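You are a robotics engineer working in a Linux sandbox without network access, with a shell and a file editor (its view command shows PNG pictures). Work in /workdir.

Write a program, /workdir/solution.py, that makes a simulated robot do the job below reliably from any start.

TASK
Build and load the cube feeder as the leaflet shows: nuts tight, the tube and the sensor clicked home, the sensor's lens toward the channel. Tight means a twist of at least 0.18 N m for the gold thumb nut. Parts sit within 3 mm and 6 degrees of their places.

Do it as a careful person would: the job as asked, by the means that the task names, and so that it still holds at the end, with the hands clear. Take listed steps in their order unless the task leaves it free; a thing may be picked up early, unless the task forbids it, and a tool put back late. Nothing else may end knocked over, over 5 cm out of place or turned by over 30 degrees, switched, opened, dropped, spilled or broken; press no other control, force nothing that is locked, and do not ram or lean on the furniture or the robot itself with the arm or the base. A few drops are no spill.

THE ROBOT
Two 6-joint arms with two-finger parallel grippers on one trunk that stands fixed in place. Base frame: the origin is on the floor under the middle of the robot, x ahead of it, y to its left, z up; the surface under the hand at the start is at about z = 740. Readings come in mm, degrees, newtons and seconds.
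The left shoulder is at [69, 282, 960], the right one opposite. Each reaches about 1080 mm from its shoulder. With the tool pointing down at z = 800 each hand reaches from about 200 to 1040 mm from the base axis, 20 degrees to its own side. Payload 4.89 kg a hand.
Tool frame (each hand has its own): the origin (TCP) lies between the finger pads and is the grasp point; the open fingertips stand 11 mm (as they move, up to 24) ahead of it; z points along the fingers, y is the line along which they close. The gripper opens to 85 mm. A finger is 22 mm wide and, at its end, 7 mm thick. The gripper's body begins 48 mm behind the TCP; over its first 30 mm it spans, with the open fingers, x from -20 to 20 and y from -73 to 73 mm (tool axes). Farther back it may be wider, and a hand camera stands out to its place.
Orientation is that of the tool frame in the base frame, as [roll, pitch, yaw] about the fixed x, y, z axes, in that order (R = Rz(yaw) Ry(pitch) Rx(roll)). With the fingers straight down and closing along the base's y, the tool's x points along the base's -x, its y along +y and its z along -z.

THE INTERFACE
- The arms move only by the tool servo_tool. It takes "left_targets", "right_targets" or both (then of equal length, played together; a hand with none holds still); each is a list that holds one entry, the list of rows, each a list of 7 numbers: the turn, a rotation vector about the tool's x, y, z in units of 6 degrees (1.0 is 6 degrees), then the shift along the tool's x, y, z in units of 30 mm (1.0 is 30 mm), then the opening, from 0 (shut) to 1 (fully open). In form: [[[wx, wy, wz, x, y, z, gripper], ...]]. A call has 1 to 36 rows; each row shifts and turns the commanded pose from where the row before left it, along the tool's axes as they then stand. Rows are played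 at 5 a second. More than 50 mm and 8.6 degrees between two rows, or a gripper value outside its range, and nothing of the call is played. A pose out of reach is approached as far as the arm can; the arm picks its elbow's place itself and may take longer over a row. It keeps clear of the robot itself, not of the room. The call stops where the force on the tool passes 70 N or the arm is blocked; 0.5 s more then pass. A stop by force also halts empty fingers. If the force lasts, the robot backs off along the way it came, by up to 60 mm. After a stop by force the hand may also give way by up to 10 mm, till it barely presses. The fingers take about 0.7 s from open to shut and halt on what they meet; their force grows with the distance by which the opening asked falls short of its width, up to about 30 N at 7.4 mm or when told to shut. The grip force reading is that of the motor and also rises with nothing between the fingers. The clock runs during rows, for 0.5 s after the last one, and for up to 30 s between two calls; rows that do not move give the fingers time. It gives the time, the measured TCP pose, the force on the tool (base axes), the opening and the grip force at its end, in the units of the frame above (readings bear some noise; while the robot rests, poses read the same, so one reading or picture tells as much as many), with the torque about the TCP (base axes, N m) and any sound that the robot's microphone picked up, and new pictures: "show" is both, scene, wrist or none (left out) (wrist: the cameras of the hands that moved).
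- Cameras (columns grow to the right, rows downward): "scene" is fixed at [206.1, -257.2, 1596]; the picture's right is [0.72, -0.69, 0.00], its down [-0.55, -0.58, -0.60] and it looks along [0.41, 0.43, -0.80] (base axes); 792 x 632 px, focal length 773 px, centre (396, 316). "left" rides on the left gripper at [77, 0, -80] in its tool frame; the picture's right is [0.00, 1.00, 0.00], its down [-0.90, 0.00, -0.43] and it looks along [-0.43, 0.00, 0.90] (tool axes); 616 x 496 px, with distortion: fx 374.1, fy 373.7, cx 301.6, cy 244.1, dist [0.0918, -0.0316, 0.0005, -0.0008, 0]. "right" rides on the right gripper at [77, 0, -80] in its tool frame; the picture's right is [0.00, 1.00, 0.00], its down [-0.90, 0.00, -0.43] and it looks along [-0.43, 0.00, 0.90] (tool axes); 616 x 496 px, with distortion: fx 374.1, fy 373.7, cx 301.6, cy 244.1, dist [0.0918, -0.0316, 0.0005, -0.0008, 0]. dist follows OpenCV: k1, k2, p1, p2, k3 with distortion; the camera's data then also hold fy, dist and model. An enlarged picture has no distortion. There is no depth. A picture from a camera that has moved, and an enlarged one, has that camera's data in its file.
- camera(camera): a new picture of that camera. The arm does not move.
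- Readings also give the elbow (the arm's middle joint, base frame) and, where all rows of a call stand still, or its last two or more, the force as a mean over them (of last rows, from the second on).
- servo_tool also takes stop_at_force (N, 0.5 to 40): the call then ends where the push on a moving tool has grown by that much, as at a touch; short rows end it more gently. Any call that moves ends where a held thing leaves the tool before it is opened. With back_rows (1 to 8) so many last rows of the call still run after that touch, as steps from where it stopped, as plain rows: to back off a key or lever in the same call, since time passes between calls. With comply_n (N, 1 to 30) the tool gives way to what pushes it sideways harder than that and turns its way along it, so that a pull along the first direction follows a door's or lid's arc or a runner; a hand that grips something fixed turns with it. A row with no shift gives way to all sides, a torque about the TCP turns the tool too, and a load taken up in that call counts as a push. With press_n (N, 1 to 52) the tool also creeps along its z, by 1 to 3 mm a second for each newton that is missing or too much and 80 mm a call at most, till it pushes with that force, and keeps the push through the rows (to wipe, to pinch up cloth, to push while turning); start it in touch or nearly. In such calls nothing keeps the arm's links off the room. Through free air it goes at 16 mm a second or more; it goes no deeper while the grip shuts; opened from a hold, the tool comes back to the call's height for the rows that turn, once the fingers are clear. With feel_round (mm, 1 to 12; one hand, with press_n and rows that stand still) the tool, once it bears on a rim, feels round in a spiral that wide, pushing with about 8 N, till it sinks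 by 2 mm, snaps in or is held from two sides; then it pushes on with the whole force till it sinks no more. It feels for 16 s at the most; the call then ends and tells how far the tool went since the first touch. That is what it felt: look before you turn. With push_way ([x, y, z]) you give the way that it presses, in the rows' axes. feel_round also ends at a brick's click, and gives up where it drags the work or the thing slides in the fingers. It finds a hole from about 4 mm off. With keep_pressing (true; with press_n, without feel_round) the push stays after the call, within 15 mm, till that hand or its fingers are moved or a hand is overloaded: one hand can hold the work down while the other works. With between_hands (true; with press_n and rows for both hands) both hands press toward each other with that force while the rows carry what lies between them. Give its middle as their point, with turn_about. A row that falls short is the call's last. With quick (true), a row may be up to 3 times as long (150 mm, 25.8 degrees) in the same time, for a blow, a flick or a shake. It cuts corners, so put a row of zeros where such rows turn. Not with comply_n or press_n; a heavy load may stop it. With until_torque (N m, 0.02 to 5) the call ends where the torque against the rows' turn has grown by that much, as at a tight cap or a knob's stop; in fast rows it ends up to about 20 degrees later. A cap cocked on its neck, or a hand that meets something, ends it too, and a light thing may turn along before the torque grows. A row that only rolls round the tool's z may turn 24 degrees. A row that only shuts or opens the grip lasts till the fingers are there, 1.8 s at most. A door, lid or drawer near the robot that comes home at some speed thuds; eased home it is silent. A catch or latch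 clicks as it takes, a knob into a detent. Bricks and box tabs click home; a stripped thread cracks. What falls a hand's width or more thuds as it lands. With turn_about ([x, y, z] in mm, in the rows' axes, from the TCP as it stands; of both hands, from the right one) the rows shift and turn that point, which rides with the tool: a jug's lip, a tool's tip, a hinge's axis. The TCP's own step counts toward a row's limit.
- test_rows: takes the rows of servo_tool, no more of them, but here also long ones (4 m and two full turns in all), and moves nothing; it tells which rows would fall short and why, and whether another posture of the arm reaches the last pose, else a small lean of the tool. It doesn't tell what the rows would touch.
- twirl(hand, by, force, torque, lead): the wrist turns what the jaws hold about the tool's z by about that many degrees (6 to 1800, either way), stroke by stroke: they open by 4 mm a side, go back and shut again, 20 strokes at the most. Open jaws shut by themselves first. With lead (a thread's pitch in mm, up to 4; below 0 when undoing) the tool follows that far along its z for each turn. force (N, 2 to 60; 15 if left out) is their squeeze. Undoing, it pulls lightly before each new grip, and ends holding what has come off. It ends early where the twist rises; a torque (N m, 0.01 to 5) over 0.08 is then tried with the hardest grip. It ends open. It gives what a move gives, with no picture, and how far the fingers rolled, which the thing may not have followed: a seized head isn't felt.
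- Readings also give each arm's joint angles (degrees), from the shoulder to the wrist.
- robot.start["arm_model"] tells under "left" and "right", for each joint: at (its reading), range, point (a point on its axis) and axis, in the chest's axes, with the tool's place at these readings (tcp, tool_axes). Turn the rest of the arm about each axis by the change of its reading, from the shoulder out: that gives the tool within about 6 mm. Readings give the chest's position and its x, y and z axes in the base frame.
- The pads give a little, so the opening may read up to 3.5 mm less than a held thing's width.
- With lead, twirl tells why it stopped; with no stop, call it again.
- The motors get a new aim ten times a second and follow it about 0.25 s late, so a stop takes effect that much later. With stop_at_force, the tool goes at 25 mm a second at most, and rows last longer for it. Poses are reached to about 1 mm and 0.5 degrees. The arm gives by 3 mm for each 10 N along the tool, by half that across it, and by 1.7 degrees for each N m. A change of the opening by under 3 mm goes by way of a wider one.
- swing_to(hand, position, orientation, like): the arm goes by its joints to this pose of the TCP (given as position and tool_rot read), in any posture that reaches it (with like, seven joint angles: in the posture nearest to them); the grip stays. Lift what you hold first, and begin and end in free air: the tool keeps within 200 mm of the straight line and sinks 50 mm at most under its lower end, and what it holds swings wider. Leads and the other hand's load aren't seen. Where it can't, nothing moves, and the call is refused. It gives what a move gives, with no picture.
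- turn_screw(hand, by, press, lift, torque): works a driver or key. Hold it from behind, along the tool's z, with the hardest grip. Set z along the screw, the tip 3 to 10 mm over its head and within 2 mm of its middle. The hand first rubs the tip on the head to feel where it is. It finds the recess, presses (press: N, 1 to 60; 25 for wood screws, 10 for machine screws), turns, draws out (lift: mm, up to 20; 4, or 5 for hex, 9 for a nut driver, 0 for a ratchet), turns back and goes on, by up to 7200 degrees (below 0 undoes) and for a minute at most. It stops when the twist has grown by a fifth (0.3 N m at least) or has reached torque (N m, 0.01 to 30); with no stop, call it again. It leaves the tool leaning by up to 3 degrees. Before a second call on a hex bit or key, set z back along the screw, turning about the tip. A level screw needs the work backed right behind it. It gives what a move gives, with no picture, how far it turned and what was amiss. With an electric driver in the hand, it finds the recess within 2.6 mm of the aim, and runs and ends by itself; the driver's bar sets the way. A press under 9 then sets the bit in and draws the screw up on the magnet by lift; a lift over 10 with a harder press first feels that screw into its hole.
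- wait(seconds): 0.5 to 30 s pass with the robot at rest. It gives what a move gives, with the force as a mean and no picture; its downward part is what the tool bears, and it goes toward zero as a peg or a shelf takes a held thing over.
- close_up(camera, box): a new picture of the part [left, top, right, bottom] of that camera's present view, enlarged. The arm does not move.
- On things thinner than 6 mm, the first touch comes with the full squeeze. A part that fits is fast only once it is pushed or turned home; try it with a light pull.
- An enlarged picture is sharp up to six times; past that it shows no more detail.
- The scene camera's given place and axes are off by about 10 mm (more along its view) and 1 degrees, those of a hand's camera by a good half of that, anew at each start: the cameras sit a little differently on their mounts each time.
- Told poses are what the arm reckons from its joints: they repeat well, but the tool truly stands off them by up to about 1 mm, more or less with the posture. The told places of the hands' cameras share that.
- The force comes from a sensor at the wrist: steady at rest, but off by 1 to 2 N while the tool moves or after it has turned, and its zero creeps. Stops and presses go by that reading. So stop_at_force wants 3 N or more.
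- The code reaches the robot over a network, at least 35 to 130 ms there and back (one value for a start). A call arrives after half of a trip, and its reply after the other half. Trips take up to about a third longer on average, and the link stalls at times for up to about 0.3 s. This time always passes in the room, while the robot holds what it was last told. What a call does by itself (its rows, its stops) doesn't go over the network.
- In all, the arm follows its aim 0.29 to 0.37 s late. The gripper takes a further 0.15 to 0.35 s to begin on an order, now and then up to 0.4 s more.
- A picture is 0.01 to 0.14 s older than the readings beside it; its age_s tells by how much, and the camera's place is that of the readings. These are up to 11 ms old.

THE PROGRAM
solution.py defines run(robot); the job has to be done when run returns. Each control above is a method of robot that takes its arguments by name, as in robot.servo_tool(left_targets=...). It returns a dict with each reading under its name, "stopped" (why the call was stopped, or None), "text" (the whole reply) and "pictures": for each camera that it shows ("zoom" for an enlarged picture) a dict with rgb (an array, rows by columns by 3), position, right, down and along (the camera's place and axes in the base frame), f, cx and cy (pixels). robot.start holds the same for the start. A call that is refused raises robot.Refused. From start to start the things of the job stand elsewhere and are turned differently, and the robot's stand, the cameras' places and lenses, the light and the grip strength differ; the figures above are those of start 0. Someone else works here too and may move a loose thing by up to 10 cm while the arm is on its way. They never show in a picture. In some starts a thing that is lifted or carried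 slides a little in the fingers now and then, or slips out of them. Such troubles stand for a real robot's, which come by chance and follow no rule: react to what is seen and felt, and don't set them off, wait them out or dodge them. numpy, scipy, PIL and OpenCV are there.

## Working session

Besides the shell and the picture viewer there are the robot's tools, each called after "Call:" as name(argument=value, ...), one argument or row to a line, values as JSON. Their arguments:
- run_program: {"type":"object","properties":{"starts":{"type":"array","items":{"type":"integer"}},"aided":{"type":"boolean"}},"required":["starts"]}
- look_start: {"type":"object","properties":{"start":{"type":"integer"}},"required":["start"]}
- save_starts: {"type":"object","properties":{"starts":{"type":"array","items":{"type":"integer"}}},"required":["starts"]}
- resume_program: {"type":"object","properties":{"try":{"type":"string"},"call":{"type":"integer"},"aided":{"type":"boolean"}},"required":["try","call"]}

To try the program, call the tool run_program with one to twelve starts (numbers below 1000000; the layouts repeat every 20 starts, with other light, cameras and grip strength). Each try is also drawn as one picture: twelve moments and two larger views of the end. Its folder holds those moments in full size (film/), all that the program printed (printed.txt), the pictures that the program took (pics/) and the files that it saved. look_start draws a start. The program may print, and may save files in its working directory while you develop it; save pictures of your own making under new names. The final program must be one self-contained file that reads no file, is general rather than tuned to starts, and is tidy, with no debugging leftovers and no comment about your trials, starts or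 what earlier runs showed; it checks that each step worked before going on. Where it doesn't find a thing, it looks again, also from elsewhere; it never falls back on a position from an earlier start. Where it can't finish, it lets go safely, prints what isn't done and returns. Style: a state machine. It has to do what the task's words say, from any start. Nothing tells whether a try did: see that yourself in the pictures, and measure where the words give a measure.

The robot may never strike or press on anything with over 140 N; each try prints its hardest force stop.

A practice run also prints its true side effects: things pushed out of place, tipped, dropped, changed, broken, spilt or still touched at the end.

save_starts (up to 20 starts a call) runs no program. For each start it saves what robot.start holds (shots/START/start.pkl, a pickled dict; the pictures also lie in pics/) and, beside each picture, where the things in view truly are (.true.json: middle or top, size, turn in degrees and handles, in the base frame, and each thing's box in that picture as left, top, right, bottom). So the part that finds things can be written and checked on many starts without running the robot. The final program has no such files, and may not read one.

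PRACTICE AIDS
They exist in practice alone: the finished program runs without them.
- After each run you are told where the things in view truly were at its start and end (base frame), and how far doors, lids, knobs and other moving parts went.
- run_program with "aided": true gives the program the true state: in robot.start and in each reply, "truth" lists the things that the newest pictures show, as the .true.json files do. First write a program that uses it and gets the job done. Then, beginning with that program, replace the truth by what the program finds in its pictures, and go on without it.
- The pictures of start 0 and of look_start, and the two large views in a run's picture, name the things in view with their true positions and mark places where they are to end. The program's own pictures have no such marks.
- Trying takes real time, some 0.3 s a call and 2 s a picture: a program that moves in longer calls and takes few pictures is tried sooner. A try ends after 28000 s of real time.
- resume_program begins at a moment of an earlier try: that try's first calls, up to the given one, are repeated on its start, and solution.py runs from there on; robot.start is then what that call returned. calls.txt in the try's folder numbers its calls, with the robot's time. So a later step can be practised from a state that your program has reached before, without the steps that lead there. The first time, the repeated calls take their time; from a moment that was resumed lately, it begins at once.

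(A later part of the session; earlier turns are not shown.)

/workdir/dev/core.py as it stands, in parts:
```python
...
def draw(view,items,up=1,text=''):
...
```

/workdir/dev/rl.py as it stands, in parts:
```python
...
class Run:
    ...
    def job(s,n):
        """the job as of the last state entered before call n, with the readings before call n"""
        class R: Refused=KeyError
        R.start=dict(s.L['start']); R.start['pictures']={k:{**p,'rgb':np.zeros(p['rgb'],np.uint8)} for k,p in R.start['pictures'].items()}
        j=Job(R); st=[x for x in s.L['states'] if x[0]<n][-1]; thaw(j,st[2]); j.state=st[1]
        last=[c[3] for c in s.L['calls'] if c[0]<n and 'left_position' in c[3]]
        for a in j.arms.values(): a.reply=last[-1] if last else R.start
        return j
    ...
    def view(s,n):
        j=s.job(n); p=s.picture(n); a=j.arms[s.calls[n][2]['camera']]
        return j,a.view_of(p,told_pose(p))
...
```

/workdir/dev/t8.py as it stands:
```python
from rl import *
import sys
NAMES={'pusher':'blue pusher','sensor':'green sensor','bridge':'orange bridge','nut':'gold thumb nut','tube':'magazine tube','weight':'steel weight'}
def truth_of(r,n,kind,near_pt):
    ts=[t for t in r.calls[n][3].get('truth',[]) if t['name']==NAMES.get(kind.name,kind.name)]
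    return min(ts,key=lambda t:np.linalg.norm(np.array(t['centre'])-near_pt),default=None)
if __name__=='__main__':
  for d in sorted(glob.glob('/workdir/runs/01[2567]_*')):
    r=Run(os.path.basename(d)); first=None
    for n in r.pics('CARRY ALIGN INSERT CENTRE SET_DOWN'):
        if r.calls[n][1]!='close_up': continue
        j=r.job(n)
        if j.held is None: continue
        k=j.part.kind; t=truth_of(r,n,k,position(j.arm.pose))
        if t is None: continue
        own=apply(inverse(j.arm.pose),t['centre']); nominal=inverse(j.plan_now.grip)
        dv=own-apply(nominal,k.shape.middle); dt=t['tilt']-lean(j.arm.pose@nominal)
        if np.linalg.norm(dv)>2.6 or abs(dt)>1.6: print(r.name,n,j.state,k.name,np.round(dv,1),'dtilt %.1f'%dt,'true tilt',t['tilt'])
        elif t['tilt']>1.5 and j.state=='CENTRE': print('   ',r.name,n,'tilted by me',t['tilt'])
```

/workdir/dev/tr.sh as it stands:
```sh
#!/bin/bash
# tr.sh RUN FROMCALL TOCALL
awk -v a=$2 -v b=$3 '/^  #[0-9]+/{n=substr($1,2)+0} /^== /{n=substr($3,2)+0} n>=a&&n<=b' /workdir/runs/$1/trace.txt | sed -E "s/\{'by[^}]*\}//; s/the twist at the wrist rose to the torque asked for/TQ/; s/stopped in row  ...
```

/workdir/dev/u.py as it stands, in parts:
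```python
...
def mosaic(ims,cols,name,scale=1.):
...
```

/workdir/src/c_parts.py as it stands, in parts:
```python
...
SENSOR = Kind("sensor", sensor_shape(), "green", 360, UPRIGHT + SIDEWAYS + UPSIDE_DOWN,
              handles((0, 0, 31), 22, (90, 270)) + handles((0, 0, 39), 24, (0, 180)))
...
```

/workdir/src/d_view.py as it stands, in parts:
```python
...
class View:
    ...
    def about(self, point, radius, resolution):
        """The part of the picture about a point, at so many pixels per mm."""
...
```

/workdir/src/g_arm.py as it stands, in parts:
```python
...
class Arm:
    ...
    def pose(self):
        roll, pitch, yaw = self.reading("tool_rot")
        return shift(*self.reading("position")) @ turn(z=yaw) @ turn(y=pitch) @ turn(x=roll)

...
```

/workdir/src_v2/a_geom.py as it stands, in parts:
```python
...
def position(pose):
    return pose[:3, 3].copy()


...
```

Call:
run_program(
  starts=[13,14,15,16],
  aided=true,
)

```text
start 13: the program ran to its end; ended at 970 s after 295 calls; force stops 0; side effects: none; picture: runs/018_start13/film.png
truly, at the start (base frame, mm): blue pusher middle [527.0, 433.0, 765.0], turned -121.0 degrees; orange bridge middle [824.0, 451.0, 751.0], turned -177.0 degrees; purple cube middle [627.0, 114.0, 752.0], turned -142.0 degrees; white cube middle [595.0, 212.0, 752.0], turned -168.0 degrees; pink cube middle [526.0, 83.0, 752.0], turned 53.0 degrees; steel weight middle [636.0, -109.0, 762.0], turned 13.0 degrees; gold thumb nut middle [752.0, -281.0, 747.0], turned -44.0 degrees; gold thumb nut middle [793.0, -69.0, 747.0], turned -124.0 degrees; magazine tube middle [733.0, -223.0, 771.0], turned -68.0 degrees; green sensor middle [634.0, 494.0, 762.0], turned -120.0 degrees;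 sensor stand middle [715.0, 505.0, 748.0], turned -90.0 degrees
truly, at the end (base frame, mm): blue pusher middle [746.0, 210.0, 783.0], turned -90.0 degrees; orange bridge middle [824.0, 451.0, 751.0], turned -177.0 degrees; purple cube middle [627.0, 114.0, 752.0], turned -142.0 degrees; white cube middle [595.0, 212.0, 752.0], turned -168.0 degrees; pink cube middle [526.0, 83.0, 752.0], turned 53.0 degrees; steel weight middle [636.0, -109.0, 762.0], turned 13.0 degrees; gold thumb nut middle [752.0, -281.0, 747.0], turned -44.0 degrees; gold thumb nut middle [793.0, -69.0, 747.0], turned -124.0 degrees; magazine tube middle [733.0, -223.0, 771.0], turned -68.0 degrees; green sensor middle [690.0, 211.0, 761.0], turned 79.0 degrees
done 1 real 1638 s {'servo_tool': 377, 'camera': 46, 'close_up': 62}
CARRY: the fingers are empty
PLAN: no grip on the sensor is free and in reach
PLAN: no grip on the sensor is free and in reach
PLAN: no grip on the sensor is free and in reach
PLAN: no grip on the sensor is free and in reach
PLAN: no grip on the sensor is free and in reach
PLAN: no grip on the sensor is free and in reach
PLAN: no grip on the sensor is free and in reach
PLAN: no grip on the sensor is free and in reach
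PLAN: no grip on the sensor is free and in reach
PLAN: no grip on the sensor is free and in reach
not done: sensor clicked into its socket; bridge on the studs; tube clicked into the bridge; purple cube in the tube; white cube in the tube; pink cube in the tube; weight on the cubes

start 14: the program ran to its end; ended at 650 s after 249 calls; force stops 0; side effects: none; picture: runs/018_start14/film.png
truly, at the start (base frame, mm): blue pusher middle [658.0, 233.0, 765.0], turned -117.0 degrees; orange bridge middle [450.0, 153.0, 751.0], turned -162.0 degrees; purple cube middle [708.0, -273.0, 752.0], turned 125.0 degrees; white cube middle [788.0, -311.0, 752.0], turned 121.0 degrees; pink cube middle [596.0, -333.0, 752.0], turned 57.0 degrees; steel weight middle [506.0, -24.0, 762.0], turned 25.0 degrees; gold thumb nut middle [564.0, -181.0, 747.0], turned 51.0 degrees; gold thumb nut middle [666.0, -181.0, 747.0], turned 12.0 degrees; magazine tube middle [519.0, -110.0, 771.0], turned 126.0 degrees; green sensor middle [598.0, 166.0, 762.0], turned 97.0 degrees; feeder leaflet middle [908.0, 1.0, 873.0], turned -93.0 degrees; sensor stand middle [615.0, 355.0, 748.0], turned -90.0 degrees
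truly, at the end (base frame, mm): blue pusher middle [645.0, 61.0, 783.0], turned -91.0 degrees; orange bridge middle [450.0, 153.0, 751.0], turned -162.0 degrees; purple cube middle [708.0, -273.0, 752.0], turned 125.0 degrees; white cube middle [788.0, -311.0, 752.0], turned 121.0 degrees; pink cube middle [596.0, -333.0, 752.0], turned 57.0 degrees; gold thumb nut middle [564.0, -181.0, 747.0], turned 51.0 degrees; gold thumb nut middle [666.0, -181.0, 747.0], turned 12.0 degrees; magazine tube middle [519.0, -110.0, 771.0], turned 126.0 degrees; green sensor middle [538.0, 176.0, 752.0], turned -46.0 degrees; sensor stand middle [615.0, 355.0, 748.0], turned -90.0 degrees; scrap tray middle [665.0, 550.0, 751.0], turned -93.0 degrees
done 1 real 803 s {'servo_tool': 264, 'camera': 42, 'close_up': 63}
GRASP: the sensor is no longer where it was
GRASP: the sensor is no longer where it was
GRASP: the sensor is no longer where it was
GRASP: the sensor is no longer where it was
GRASP: the sensor is no longer where it was
GRASP: the sensor is no longer where it was
GRASP: the sensor is no longer where it was
GRASP: the sensor is no longer where it was
GRASP: the sensor is no longer where it was
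GRASP: the sensor is no longer where it was
GRASP: the sensor is no longer where it was
not done: sensor clicked into its socket; bridge on the studs; tube clicked into the bridge; purple cube in the tube; white cube in the tube; pink cube in the tube; weight on the cubes

start 15: the program ran to its end; ended at 428 s after 118 calls; force stops 0; side effects: none; picture: runs/018_start15/film.png
truly, at the start (base frame, mm): blue pusher middle [504.0, 129.0, 765.0], turned -158.0 degrees; orange bridge middle [820.0, 312.0, 751.0], turned -171.0 degrees; purple cube middle [717.0, -181.0, 752.0], turned -39.0 degrees; white cube middle [593.0, 100.0, 752.0], turned -26.0 degrees; pink cube middle [855.0, 58.0, 752.0], turned -159.0 degrees; steel weight middle [901.0, -279.0, 762.0], turned 179.0 degrees; gold thumb nut middle [873.0, -59.0, 747.0], turned -169.0 degrees; gold thumb nut middle [611.0, -24.0, 747.0], turned 161.0 degrees; magazine tube middle [589.0, -89.0, 771.0], turned 72.0 degrees; green sensor middle [550.0, 257.0, 762.0], turned 100.0 degrees; sensor stand middle [715.0, 455.0, 748.0], turned -90.0 degrees
truly, at the end (base frame, mm): blue pusher middle [606.0, 120.0, 753.0], turned -21.0 degrees; orange bridge middle [820.0, 312.0, 751.0], turned -171.0 degrees; purple cube middle [717.0, -181.0, 752.0], turned -39.0 degrees; white cube middle [590.0, 89.0, 752.0], turned -53.0 degrees; pink cube middle [855.0, 58.0, 752.0], turned -159.0 degrees; steel weight middle [901.0, -279.0, 762.0], turned 179.0 degrees; gold thumb nut middle [873.0, -59.0, 747.0], turned -169.0 degrees; gold thumb nut middle [611.0, -24.0, 747.0], turned 161.0 degrees; magazine tube middle [589.0, -89.0, 771.0], turned 72.0 degrees; green sensor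 middle [550.0, 257.0, 762.0], turned 100.0 degrees; sensor stand middle [715.0, 455.0, 748.0], turned -90.0 degrees
done 0 real 622 s {'servo_tool': 173, 'camera': 17, 'close_up': 33}
CARRY: the fingers are empty
PLAN: no grip on the pusher is free and in reach
PLAN: no grip on the pusher is free and in reach
PLAN: no grip on the pusher is free and in reach
PLAN: no grip on the pusher is free and in reach
PLAN: no grip on the pusher is free and in reach
PLAN: no grip on the pusher is free and in reach
PLAN: no grip on the pusher is free and in reach
PLAN: no grip on the pusher is free and in reach
PLAN: no grip on the pusher is free and in reach
PLAN: no grip on the pusher is free and in reach
not done: pusher in the channel; sensor clicked into its socket; bridge on the studs; tube clicked into the bridge; purple cube in the tube; white cube in the tube; pink cube in the tube; weight on the cubes

start 16: the program ran to its end; ended at 803 s after 345 calls; force stops 0; side effects: none; picture: runs/018_start16/film.png
truly, at the start (base frame, mm): blue pusher middle [593.0, 144.0, 765.0], turned -91.0 degrees; orange bridge middle [836.0, 376.0, 751.0], turned 81.0 degrees; purple cube middle [719.0, -84.0, 752.0], turned -119.0 degrees; white cube middle [508.0, -28.0, 752.0], turned -126.0 degrees; pink cube middle [633.0, -24.0, 752.0], turned -52.0 degrees; steel weight middle [862.0, -11.0, 762.0], turned 141.0 degrees; gold thumb nut middle [869.0, 188.0, 747.0], turned 112.0 degrees; gold thumb nut middle [880.0, 54.0, 747.0], turned -40.0 degrees; magazine tube middle [593.0, 46.0, 771.0], turned 73.0 degrees; green sensor middle [662.0, 254.0, 762.0], turned 59.0 degrees; sensor stand middle [715.0, 455.0, 748.0], turned -90.0 degrees
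truly, at the end (base frame, mm): blue pusher middle [745.0, 160.0, 783.0], turned -90.0 degrees; orange bridge middle [746.0, 111.0, 796.0], turned 90.0 degrees; purple cube middle [719.0, -84.0, 752.0], turned -119.0 degrees; white cube middle [508.0, -28.0, 752.0], turned -126.0 degrees; pink cube middle [634.0, -25.0, 752.0], turned -52.0 degrees; steel weight middle [867.0, -13.0, 762.0], turned 125.0 degrees; gold thumb nut middle [869.0, 188.0, 747.0], turned 112.0 degrees; gold thumb nut middle [880.0, 54.0, 747.0], turned -40.0 degrees; magazine tube middle [650.0, 29.0, 757.0], turned -163.0 degrees; green sensor middle [793.0, 35.0, 772.0], turned -89.0 degrees; sensor stand middle [715.0, 455.0, 748.0], turned -90.0 degrees
done 4 real 936 s {'servo_tool': 344, 'camera': 51, 'close_up': 73}
VERIFY: the tube is not at its seat
PLAN: no grip on the tube is free and in reach
PLAN: no grip on the tube is free and in reach
PLAN: no grip on the tube is free and in reach
PLAN: no grip on the tube is free and in reach
PLAN: no grip on the tube is free and in reach
PLAN: no grip on the tube is free and in reach
PLAN: no grip on the tube is free and in reach
PLAN: no grip on the tube is free and in reach
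PLAN: no grip on the tube is free and in reach
PLAN: no grip on the tube is free and in reach
not done: tube clicked into the bridge; purple cube in the tube; white cube in the tube; pink cube in the tube; weight on the cubes
```

```bash
cd /workdir; cat > dev/ev.sh <<'E'
#!/bin/bash
# ev.sh RUN [from] [to]: events only
awk -v a=${2:-0} -v b=${3:-99999} '/^  #[0-9]+/{n=substr($1,2)+0; match($0,/ t[0-9]+ /); t=substr($0,RSTART+1,RLENGTH-2)} n>=a&&n<=b&&!/^  #|^==|^   (cal|base|held|centre|height|review|click)|^leaflet/{sub(/^ +/,""); print n,t,$0}' /workdir/runs/$1/trace.txt | sed -E 's/([0-9]\.[0-9]{2})[0-9]+/\1/g; s/ +/ /g' | cut -c1-140 | uniq
E
for s in 13 14 15 16; do echo == $s; bash dev/ev.sh 018_start$s 62 | grep -v "track.*e0.[7-9]\|track.*e1" | head -34; done
```

```text
== 13
70 t133 CARRY: the fingers are empty
73 t140 verify pusher [739. 214.2 799.7] yaw -89.9 lean 4.0 e0.42 c0.00 [-3.77 -4.41 17.08] [ 4. -0.5 -0.1] [0.06, 0.28, 0.42, 0.41, 0.33]
76 t145 verify pusher [745.6 200.7 802.8] yaw -89.9 lean 1.2 e0.49 c0.00 [ 9.19 -0.12 19.87] [-0.8 0.9 -0.1] [0.25, 0.29, 0.48, 0.49, 0.3]
79 t151 verify pusher [737.2 213.5 803.5] yaw -89.9 lean 0.4 e0.49 c0.00 [-3.08 -7.1 20.79] [ 0.3 -0.2 -0.1] [0.11, 0.29, 0.49, 0.49, 0.43]
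79 t151 VERIFY: the pusher is not at its seat
82 t155 seen pusher [648.6 314.1 752.5] yaw 119.8 lean 90.0 e0.88 c0.89 1.0
82 t155 plan right pitch 50 twist 270 270 opening 42 cost 14.46 False
90 t191 track pusher [651.7 316.6 752.5] yaw 121.4 lean 90.0 e0.53 c0.86 [1.62 2.4 0. ]
101 t212 seen pusher [460.5 -74.3 764.7] yaw -179.9 lean 0.0 e0.95 c0.98 1.0
101 t212 plan left pitch 0 twist 120 120 opening 42 cost 1.20 True
121 t256 verify pusher [744.5 209.9 783. ] yaw -89.3 lean 0.5 e0.89 c0.96 [ 0.17 -0.45 0.18] [0.2 0.4 0.5] [1.37, 1.28, 1.01, 0.84, 0.66]
121 t256 done: pusher in the channel
124 t260 plan left pitch 0 twist 90 90 opening 46 cost 0.16 True
137 t280 CARRY: the fingers are empty
152 t315 clue [732.2 212.8 798.8] 3
152 t315 located sensor [743.6 204.6 788.2] yaw -0.2 lean 84.8 e0.33 c0.00 -3.39 773.22
152 t315 located sensor [744.6 196.6 788. ] yaw -1.4 lean 70.4 e0.33 c0.00 -4.72 770.79
158 t360 clue [692.9 205.8 764.1] 3
158 t360 located sensor [691. 210.1 760.6] yaw 104.7 lean 88.8 e0.76 c0.92 -1.23 749.27
158 t360 PLAN: no grip on the sensor is free and in reach
173 t424 clue [691.7 195.1 763.1] 3
173 t424 located sensor [690.9 210.1 760.7] yaw 57.3 lean 89.7 e0.91 c0.94 -0.85 749.65
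173 t424 PLAN: no grip on the sensor is free and in reach
188 t488 clue [692.5 205.4 764.3] 3
188 t488 located sensor [690.9 210.3 761. ] yaw -48.6 lean 90.1 e0.89 c0.93 -0.55 749.95
188 t488 PLAN: no grip on the sensor is free and in reach
203 t551 clue [692.4 205.8 764.1] 3
203 t551 located sensor [691. 210.3 760.9] yaw 76.7 lean 89.5 e0.88 c0.92 -0.67 749.83
203 t551 PLAN: no grip on the sensor is free and in reach
218 t615 clue [693.1 206. 764.2] 3
218 t615 located sensor [691.1 210.1 760.6] yaw 98.5 lean 89.6 e0.88 c0.92 -0.99 749.51
218 t615 PLAN: no grip on the sensor is free and in reach
233 t679 clue [693. 205.5 764.3] 3
233 t679 located sensor [691. 210.3 760.3] yaw 27.8 lean 89.2 e0.83 c0.93 -1.46 749.04
== 14
67 t116 seen bridge [450.2 153.7 751.3] yaw 18.4 lean 0.0 e0.82 c0.97 1.0
70 t121 plan left pitch 0 twist 90 90 opening 42 cost 1.15 True
77 t136 track pusher [658.2 233.7 765. ] yaw -116.6 lean 0.0 e0.67 c0.97 [0.2 0.11 0. ]
83 t144 CARRY: the fingers are empty
86 t152 verify pusher [638.4 60.5 798.3] yaw -89.6 lean 4.3 e0.51 c0.00 [-0.39 -4.56 15.61] [4.3 0.6 0.3] [0.15, 0.33, 0.51, 0.44, 0.26]
89 t156 verify pusher [640.4 55.3 804.3] yaw -89.9 lean 1.6 e0.42 c0.00 [ 5.52 -3.99 21.22] [ 1.3 -0.9 -0.1] [0.11, 0.13, 0.34, 0.42, 0.37]
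92 t163 verify pusher [631.5 64.6 812.8] yaw -90.0 lean 3.5 e0.49 c0.00 [ -3.72 -11.68 29.75] [ 3.3 -1.2 -0.2] [0.06, 0.34, 0.48, 0.46, 0.49
92 t163 VERIFY: the pusher is not at its seat
95 t167 forget sensor 0.0
95 t167 seen pusher [609.7 199.3 752.8] yaw 103.5 lean 90.0 e0.89 c0.97 1.0
95 t167 plan left pitch -50 twist 270 270 opening 42 cost 14.43 False
98 t192 seen sensor [537.9 175.3 753.4] yaw 133.7 lean 90.0 e0.75 c0.78 1.0
98 t192 plan left pitch -50 twist 270 270 opening 42 cost 14.43 False
115 t241 seen pusher [ 460.6 -197.4 765.1] yaw -0.6 lean 0.0 e0.78 c0.97 1.0
115 t241 plan right pitch 0 twist 90 90 opening 42 cost 1.50 True
132 t277 INSERT: the pusher stopped 23.3 mm above its seat
143 t296 verify pusher [644.9 61. 782.6] yaw -90.8 lean 0.7 e0.91 c0.97 [-0. -0.11 -0.27] [-0.4 -0.6 -1. ] [1.39, 1.18, 0.91, 0.8, 0.55]
143 t296 done: pusher in the channel
146 t300 plan right pitch 50 twist 270 270 opening 46 cost 13.43 False
149 t319 track sensor [536.1 174.4 753.4] yaw 134.9 lean 90.0 e0.49 c0.69 [-2.2 -0.54 0. ]
149 t319 GRASP: the sensor is no longer where it was
153 t325 seen sensor [537.2 176.4 753.2] yaw -46.0 lean 90.0 e0.68 c0.89 1.0
153 t325 plan right pitch 50 twist 90 90 opening 46 cost 12.64 False
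156 t348 track sensor [534.6 171.9 753.2] yaw -46.0 lean 90.0 e0.59 c0.78 [-2.6 -4.46 0. ]
160 t352 track sensor [535.4 168.4 753.2] yaw -54.8 lean 90.0 e0.43 c0.72 [ 2.91 -6.18 0. ]
160 t352 GRASP: the sensor is no longer where it was
163 t358 seen sensor [537.6 176.3 753.2] yaw -46.0 lean 90.0 e0.67 c0.89 1.0
163 t358 plan right pitch 50 twist 90 90 opening 46 cost 12.64 False
166 t381 track sensor [534.8 172. 753.2] yaw -46.1 lean 90.0 e0.47 c0.83 [-2.77 -4.35 0. ]
166 t381 GRASP: the sensor is no longer where it was
170 t388 seen sensor [537.4 176.5 753.2] yaw -46.0 lean 90.0 e0.67 c0.90 1.0
170 t388 plan right pitch 50 twist 90 90 opening 46 cost 12.64 False
173 t409 track sensor [534.5 171.6 753.2] yaw -46.0 lean 90.0 e0.57 c0.83 [-2.9 -4.83 0. ]
177 t413 track sensor [533.8 171.2 753.2] yaw -46.6 lean 90.0 e0.42 c0.73 [-0.63 -0.57 0. ]
== 15
72 t131 CARRY: the fingers are empty
75 t138 forget white cube 0.34
75 t138 seen pusher [606.1 119.7 752.5] yaw -20.5 lean 90.0 e0.68 c0.96 0.95
75 t138 plan right pitch 50 twist 90 90 opening 42 cost 13.81 False
79 t166 seen white cube [588.5 88.2 752.5] yaw 36.9 lean 0.0 e0.94 c0.95 1.0
79 t166 PLAN: no grip on the pusher is free and in reach
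83 t193 seen pusher [605.9 120.5 752.5] yaw -20.5 lean 90.0 e0.92 c0.92 1.0
83 t193 PLAN: no grip on the pusher is free and in reach
87 t218 seen pusher [605.8 120.3 752.5] yaw -20.5 lean 90.0 e0.91 c0.93 1.0
87 t218 PLAN: no grip on the pusher is free and in reach
91 t243 seen pusher [605.9 120.3 752.5] yaw -20.4 lean 90.0 e0.91 c0.92 1.0
91 t243 PLAN: no grip on the pusher is free and in reach
95 t270 seen pusher [605.9 120.4 752.5] yaw -20.5 lean 90.0 e0.91 c0.92 1.0
95 t270 PLAN: no grip on the pusher is free and in reach
99 t296 seen pusher [605.9 120.3 752.5] yaw -20.4 lean 90.0 e0.91 c0.92 1.0
99 t296 PLAN: no grip on the pusher is free and in reach
103 t323 seen pusher [605.9 120.3 752.5] yaw -20.5 lean 90.0 e0.92 c0.93 1.0
103 t323 PLAN: no grip on the pusher is free and in reach
107 t349 seen pusher [605.9 120.3 752.5] yaw -20.5 lean 90.0 e0.92 c0.92 1.0
107 t349 PLAN: no grip on the pusher is free and in reach
111 t375 seen pusher [606.2 120.1 752.5] yaw -20.5 lean 90.0 e0.92 c0.92 1.0
111 t375 PLAN: no grip on the pusher is free and in reach
115 t401 seen pusher [605.7 120.4 752.5] yaw -20.4 lean 90.0 e0.91 c0.92 1.0
115 t401 PLAN: no grip on the pusher is free and in reach
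115 t401 not done: pusher in the channel; sensor clicked into its socket; bridge on the studs; tube clicked into the bridge; purple cube in 
== 16
67 t124 track pusher [592.8 143.5 765.3] yaw -90.2 lean 0.0 e0.57 c0.97 [0.29 0. 0. ]
73 t133 CARRY: the fingers are empty
76 t140 verify pusher [738.4 159.8 799.3] yaw -89.7 lean 5.0 e0.49 c0.00 [ 0.03 -4.56 16.26] [5. 0.2 0.1] [0.1, 0.33, 0.49, 0.44, 0.25]
79 t144 verify pusher [740.8 154.6 804.2] yaw -89.8 lean 2.4 e0.40 c0.00 [ 5.68 -3.31 20.95] [ 2.3 -0.5 -0.1] [0.12, 0.13, 0.37, 0.4, 0.36]
82 t150 verify pusher [740.8 166.5 802. ] yaw -89.6 lean 5.4 e0.48 c0.00 [-6.78 -1.68 18.48] [5.3 0.9 0.1] [0.11, 0.33, 0.48, 0.44, 0.37]
82 t150 VERIFY: the pusher is not at its seat
98 t185 clue [696.3 170.6 767.5] 3
98 t185 located pusher [696.8 172.9 774.8] yaw -73.3 lean 0.7 e0.84 c0.92 -1.33 749.89
98 t185 plan left pitch 0 twist 90 90 opening 42 cost 1.20 True
117 t249 verify pusher [745.3 160.6 782.8] yaw -89.8 lean 0.4 e0.89 c0.97 [-0.43 0.58 -0.54] [ 0.4 -0.2 -0.1] [1.38, 1.07, 0.9, 0.77, 0.52]
117 t249 done: pusher in the channel
120 t252 plan left pitch 0 twist 0 0 opening 48 cost 0.58 True
133 t275 CARRY: the fingers are empty
136 t282 verify sensor [783.5 39.7 770.7] yaw -89.4 lean 3.8 e0.44 c0.00 [-3.24 -8.14 -2.03] [ 0.2 -3.8 0.3] [0.44, 0.41, 0.35]
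139 t286 verify sensor [781.5 35.9 772.1] yaw -91.2 lean 4.7 e0.34 c0.00 [ 0.18 -11.46 -0.97] [-3.7 -3. -1.6] [0.34, 0.29, 0.31]
142 t292 verify sensor [798.1 38.8 773.8] yaw -91.7 lean 6.8 e0.32 c0.00 [-5.33 4.64 0.94] [-4.6 5.1 -1.7] [0.32, 0.34, 0.33]
142 t292 VERIFY: the sensor is not at its seat
145 t299 seen sensor [813.8 -7.2 751.9] yaw -92.8 lean 90.0 e0.59 c0.89 0.95
145 t299 plan right pitch 50 twist 180 180 opening 40 cost 15.03 False
149 t326 track sensor [813.2 -7.5 751.9] yaw -92.4 lean 90.0 e0.44 c0.81 [-0.8 -0.3 0. ]
149 t326 GRASP: the sensor is no longer where it was
153 t334 seen sensor [813.5 -6.9 751.9] yaw -92.7 lean 90.0 e0.65 c0.91 0.95
153 t334 plan right pitch 50 twist 180 180 opening 40 cost 15.07 False
156 t357 track sensor [813.2 -7.1 751.9] yaw -92.4 lean 90.0 e0.44 c0.84 [-0.45 -0.18 0. ]
156 t357 GRASP: the sensor is no longer where it was
160 t364 seen sensor [815.8 -7. 751.9] yaw 86.9 lean 90.0 e0.65 c0.91 0.95
160 t364 plan right pitch -50 twist 180 180 opening 40 cost 14.71 False
163 t388 track sensor [814.4 -5.9 751.9] yaw 89.4 lean 90.0 e0.57 c0.94 [-2.32 1.08 0. ]
167 t392 track sensor [814. -6.6 751.9] yaw 90.3 lean 90.0 e0.57 c0.96 [-0.74 -0.68 0. ]
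177 t412 forget sensor stand 0.27
177 t412 seen sensor [458.3 172.4 762.9] yaw 48.6 lean 0.0 e0.71 c0.95 1.0
177 t412 plan left pitch 0 twist 0 0 opening 48 cost 0.58 True
199 t456 verify sensor [791.5 35.3 772.8] yaw -88.2 lean 0.8 e0.89 c0.96 [-0.22 -0. -0.26] [0.1 0.8 1.6] [1.36, 1.35, 0.86]
199 t456 done: sensor clicked into its socket
```

```bash
cd /workdir/dev; cat > t11.py <<'E'
from t8 import *
ims=[]
for nm,ns in (('018_start14',(149,153,156,160)),('018_start16',(145,149,163,167)),('018_start13',(169,171,173))):
    r=Run(nm)
    for n in ns:
        j,v=r.view(n); j2=r.job(n+2)
        t=truth_of(r,n,SENSOR,position(j.arm.pose)); p=(j.part if j.state=='GRASP' else r.job(174).part if nm.endswith('13') else j2.part)
        print(nm,n,t['centre'],t['yaw'],t['tilt'],t['foot_top_z'],np.round(p.middle,1),np.round(p.pose[2,:3],1))
        c=v.about(np.array(t['centre']),34,4.5)
        ims.append(draw(c,[p.solid]))
mosaic(ims,4,'a')
E
python t11.py; bash ev.sh 018_start16 200 300 | grep -v "track.*e0.[7-9]\|track.*e1" | head -30; bash tr.sh 018_start14 126 141
```

```text
202 t461 plan left pitch 0 twist 270 90 opening 68 cost 0.03 True
215 t480 CARRY: the fingers are empty
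218 t488 verify bridge [734.8 105.2 795. ] yaw 91.0 lean 4.5 e0.19 c0.05 [-4.28 10.77 -1.82] [ 4. -2. 0.9] [0.21, 0.14, 0.15, 0.18]
221 t492 verify bridge [740. 111.7 795.4] yaw 90.4 lean 4.4 e0.20 c0.11 [ 2.5 4.25 -1.39] [-3.9 -2. 0.1] [0.26, 0.25, 0.27, 0.24]
224 t498 verify bridge [739.3 105.9 795.1] yaw 90.4 lean 4.2 e0.22 c0.06 [-4.13 4.39 -1.82] [-4.2 -0.3 0.1] [0.25, 0.24, 0.25, 0.26]
224 t498 VERIFY: the bridge is not at its seat
229 t506 seen sensor stand [713.4 455.7 749.5] yaw 0.1 lean 0.0 e0.75 c0.74 1.0
240 t532 clue [795.1 163.5 805.4] 3
240 t532 located bridge [808.9 174.8 774.8] yaw 135.3 lean 21.9 e0.40 c0.88 1.04 741.98
240 t532 located bridge [812.1 176.9 777.2] yaw 135.1 lean 24.7 e0.89 c0.98 5.83 739.82
240 t532 plan left pitch -15 twist 180 0 opening 68 cost 3.42 True
258 t590 verify bridge [745. 110.2 796.3] yaw 90.4 lean 0.2 e0.92 c0.98 [ 0.11 -0.14 -0.67] [-0.1 0.2 0.1] [1.41, 1.4, 0.8, 0.67]
258 t590 done: bridge on the studs
261 t596 plan left pitch 0 twist 90 90 opening 42 cost 2.34 True
274 t614 verify pusher [743.9 159.4 783.8] yaw -89.6 lean 0.5 e0.91 c0.97 [ 0.58 -0.67 0.29] [0.5 0.1 0.2] [1.39, 1.22, 0.73, 0.75, 0.51]
274 t614 done: pusher in the channel
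277 t617 plan left pitch 0 twist 270 270 opening 58 cost 0.01 True
290 t634 CARRY: the fingers are empty
293 t641 verify tube [748.5 110.3 823.3] yaw 90.7 lean 2.0 e0.43 c0.00 [ 0.1 -3.86 -1.16] [-2. -0.3 0.3] [0.43, 0.44, 0.34]
296 t645 verify tube [743.6 119.9 824.4] yaw 90.7 lean 1.3 e0.25 c0.00 [9.88 1.63 0.24] [-1. -0.9 0.2] [0.25, 0.19, 0.35]
299 t651 verify tube [747.8 97.5 825. ] yaw 90.1 lean 1.0 e0.18 c0.00 [-12.63 -1.52 0.66] [ 0.9 -0.4 -0.1] [0.18, 0.19, 0.22]
299 t651 VERIFY: the tube is not at its seat
#126 r n6  t268 p[437.5 -198.0 823.0] r[179.9 0.1 -90.1] f[-0.1 0.2 -1.0] tz-0.01 w18.0 g43 
== CARRY @126 pusher
held pusher [ 460.5 -198.   788.6] yaw 0.1 lean 0.0 e0.79 c0.98 [-0.19 -0.07  0.68] [0.  0.  0.3]
#128 r n19  t273 p[643.9 84.1 858.3] r[179.8 0.4 -179.7] f[-0.4 0.1 -0.9] tz-0.05 w17.7 g43 
== ALIGN @128 pusher
held pusher [643.   61.2 823.1] yaw -92.7 lean 0.3 e0.68 c0.96 [1.22 0.06 0.76] [-0.  -0.   3.2]
base feeder [645.   10.5 771.7] yaw -89.8 lean 0.0 e0.84 c0.92 [ 0.07  0.24 -0.48]
#131 r n4  t275 p[644.8 83.3 847.6] r[179.9 0.3 -176.9] f[-0.6 0.7 -0.7] tz-0.04 w17.7 g43 
== INSERT @131 pusher
#132 r n22  t277 p[644.1 83.8 841.3] r[179.9 0.3 -176.9] f[-0.3 -0.4 -0.5] tz0.00 w17.7 g43 stop 7 force on the tool chan
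height 23.53 [-0.11 -0.5  23.53]
held pusher [643.7  60.9 805.9] yaw -91.5 lean 0.2 e0.65 c0.98 [0.54 0.13 0.24] [-0.   0.   1.6]
INSERT: the pusher stopped 23.3 mm above its seat
== RECOVER @133 pusher
#134 r n4  t280 p[645.2 83.1 853.7] r[179.9 0.3 -176.9] f[0.0 -0.4 -0.6] tz-0.01 w17.7 g42 
== CARRY @134 pusher
held pusher [645.4  60.3 818.5] yaw -90.1 lean 0.2 e0.63 c0.96 [-0.61  0.09 -0.24] [ 0.  -0.  -1.4]
#136 r n5  t282 p[645.5 83.3 858.8] r[179.9 -0.1 -176.4] f[0.6 -0.8 -0.6] tz0.00 w17.7 g43 
== ALIGN @136 pusher
held pusher [645.9  60.4 823.5] yaw -89.5 lean 0.2 e0.65 c0.97 [-0.18 -0.17  0.09] [ 0.   0.  -0.1]
base feeder [645.3  10.4 772.2] yaw -89.9 lean 0.0 e0.85 c0.92 [ 0.3  -0.13  0.46]
#139 r n4  t284 p[644.5 83.1 847.8] r[180.0 -0.1 -176.4] f[0.1 -0.4 -0.3] tz0.01 w17.7 g42 
== INSERT @139 pusher
#140 r n22  t289 p[644.6 83.9 817.8] r[-179.9 -0.1 -176.4] f[-0.6 0.1 2.8] tz0.00 w17.7 g43 
height -0.43 [-0.18 -0.25 -0.43]
== RELEASE @140 pusher
#141 r n5  t292 p[644.9 83.7 816.7] r[-179.8 -0.2 -176.6] f[-0.1 0.0 -0.1] tz-0.01 w27.2 g0 Traceback (most recent call last):
  File "/workdir/dev/t11.py", line 6, in <module>
    j,v=r.view(n); j2=r.job(n+2)
        ~~~~~~^^^
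  File "/workdir/dev/rl.py", line 22, in view
    j=s.job(n); p=s.picture(n); a=j.arms[s.calls[n][2]['camera']]
                  ~~~~~~~~~^^^
  File "/workdir/dev/rl.py", line 16, in picture
    k,p=next(iter(s.calls[n][3]['pictures'].items()))
        ~~~~^^^^^^^^^^^^^^^^^^^^^^^^^^^^^^^^^^^^^^^^^
StopIteration
```

View /workdir/pics/a.png

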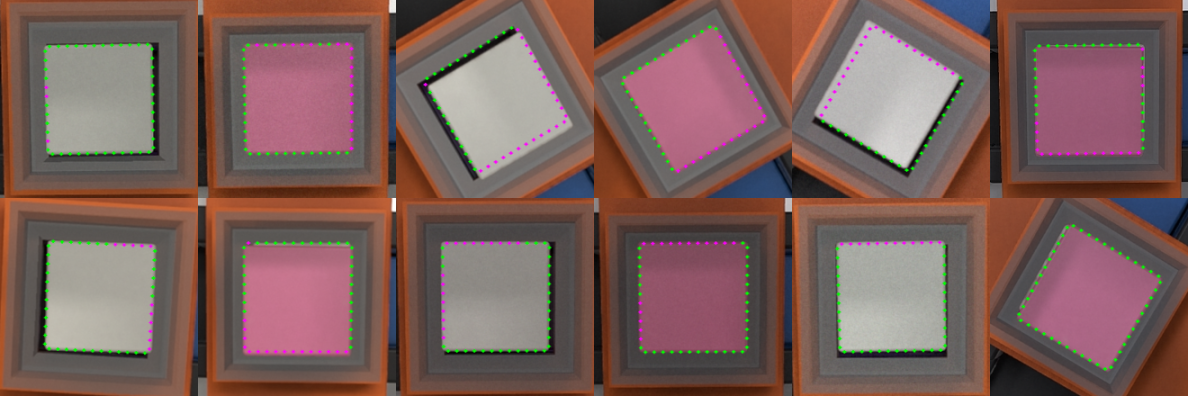

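```bash
cd /workdir/dev; cat > t11.py <<'E'
from t8 import *
ims=[]
for nm,ns in (('018_start14',(149,153,156,160)),('018_start16',(145,149,163,167)),('018_start13',(168,170,173))):
    r=Run(nm)
    for n in ns:
        n=next(m for m in range(n+1,999) if r.calls[m][1]=='close_up')
        j,v=r.view(n); j2=r.job(n+2)
        t=truth_of(r,n,SENSOR,position(j.arm.pose)); p=(j.part if j.state=='GRASP' else r.job(175).part if nm.endswith('13') else j2.part)
        print(nm,n,t['centre'],t['yaw'],t['tilt'],t['foot_top_z'],np.round(p.middle,1),np.round(p.pose[2,:3],1))
        c=v.about(np.array(t['centre']),34,4.5)
        ims.append(draw(c,[p.solid]))
r=Run('018_start14'); j,v=r.view(129); ims.append(draw(v.about(r.job(132).part.middle,50,3),[r.job(132).part.solid]))
mosaic(ims,4,'a')
E
python t11.py
```

```text
018_start14 151 [538.0, 176.0, 752.0] -46.0 90 [740.0, 764.0] [537.9 175.3 753.4] [ 0. -1.  0.]
018_start14 155 [538.0, 176.0, 752.0] -46.0 90 [740.0, 764.0] [537.2 176.4 753.2] [0. 1. 0.]
018_start14 158 [538.0, 176.0, 752.0] -46.0 90 [740.0, 764.0] [537.2 176.4 753.2] [0. 1. 0.]
018_start14 161 [538.0, 176.0, 752.0] -46.0 90 [740.0, 764.0] [537.2 176.4 753.2] [0. 1. 0.]
018_start16 147 [813.0, -6.0, 755.0] 129.0 98 [740.0, 770.0] [813.8  -7.2 751.9] [-1.  0.  0.]
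018_start16 151 [813.0, -6.0, 755.0] 129.0 98 [740.0, 770.0] [813.8  -7.2 751.9] [-1.  0.  0.]
018_start16 165 [813.0, -6.0, 755.0] 129.0 98 [740.0, 770.0] [815.8  -7.  751.9] [1. 0. 0.]
018_start16 168 [813.0, -6.0, 755.0] 129.0 98 [740.0, 770.0] [815.8  -7.  751.9] [1. 0. 0.]
018_start13 170 [690.0, 211.0, 761.0] 79.0 90 [750.0, 772.0] [690.9 210.1 760.7] [1. 0. 0.]
018_start13 172 [690.0, 211.0, 761.0] 79.0 90 [750.0, 772.0] [690.9 210.1 760.7] [1. 0. 0.]
018_start13 174 [690.0, 211.0, 761.0] 79.0 90 [750.0, 772.0] [690.9 210.1 760.7] [1. 0. 0.]
```

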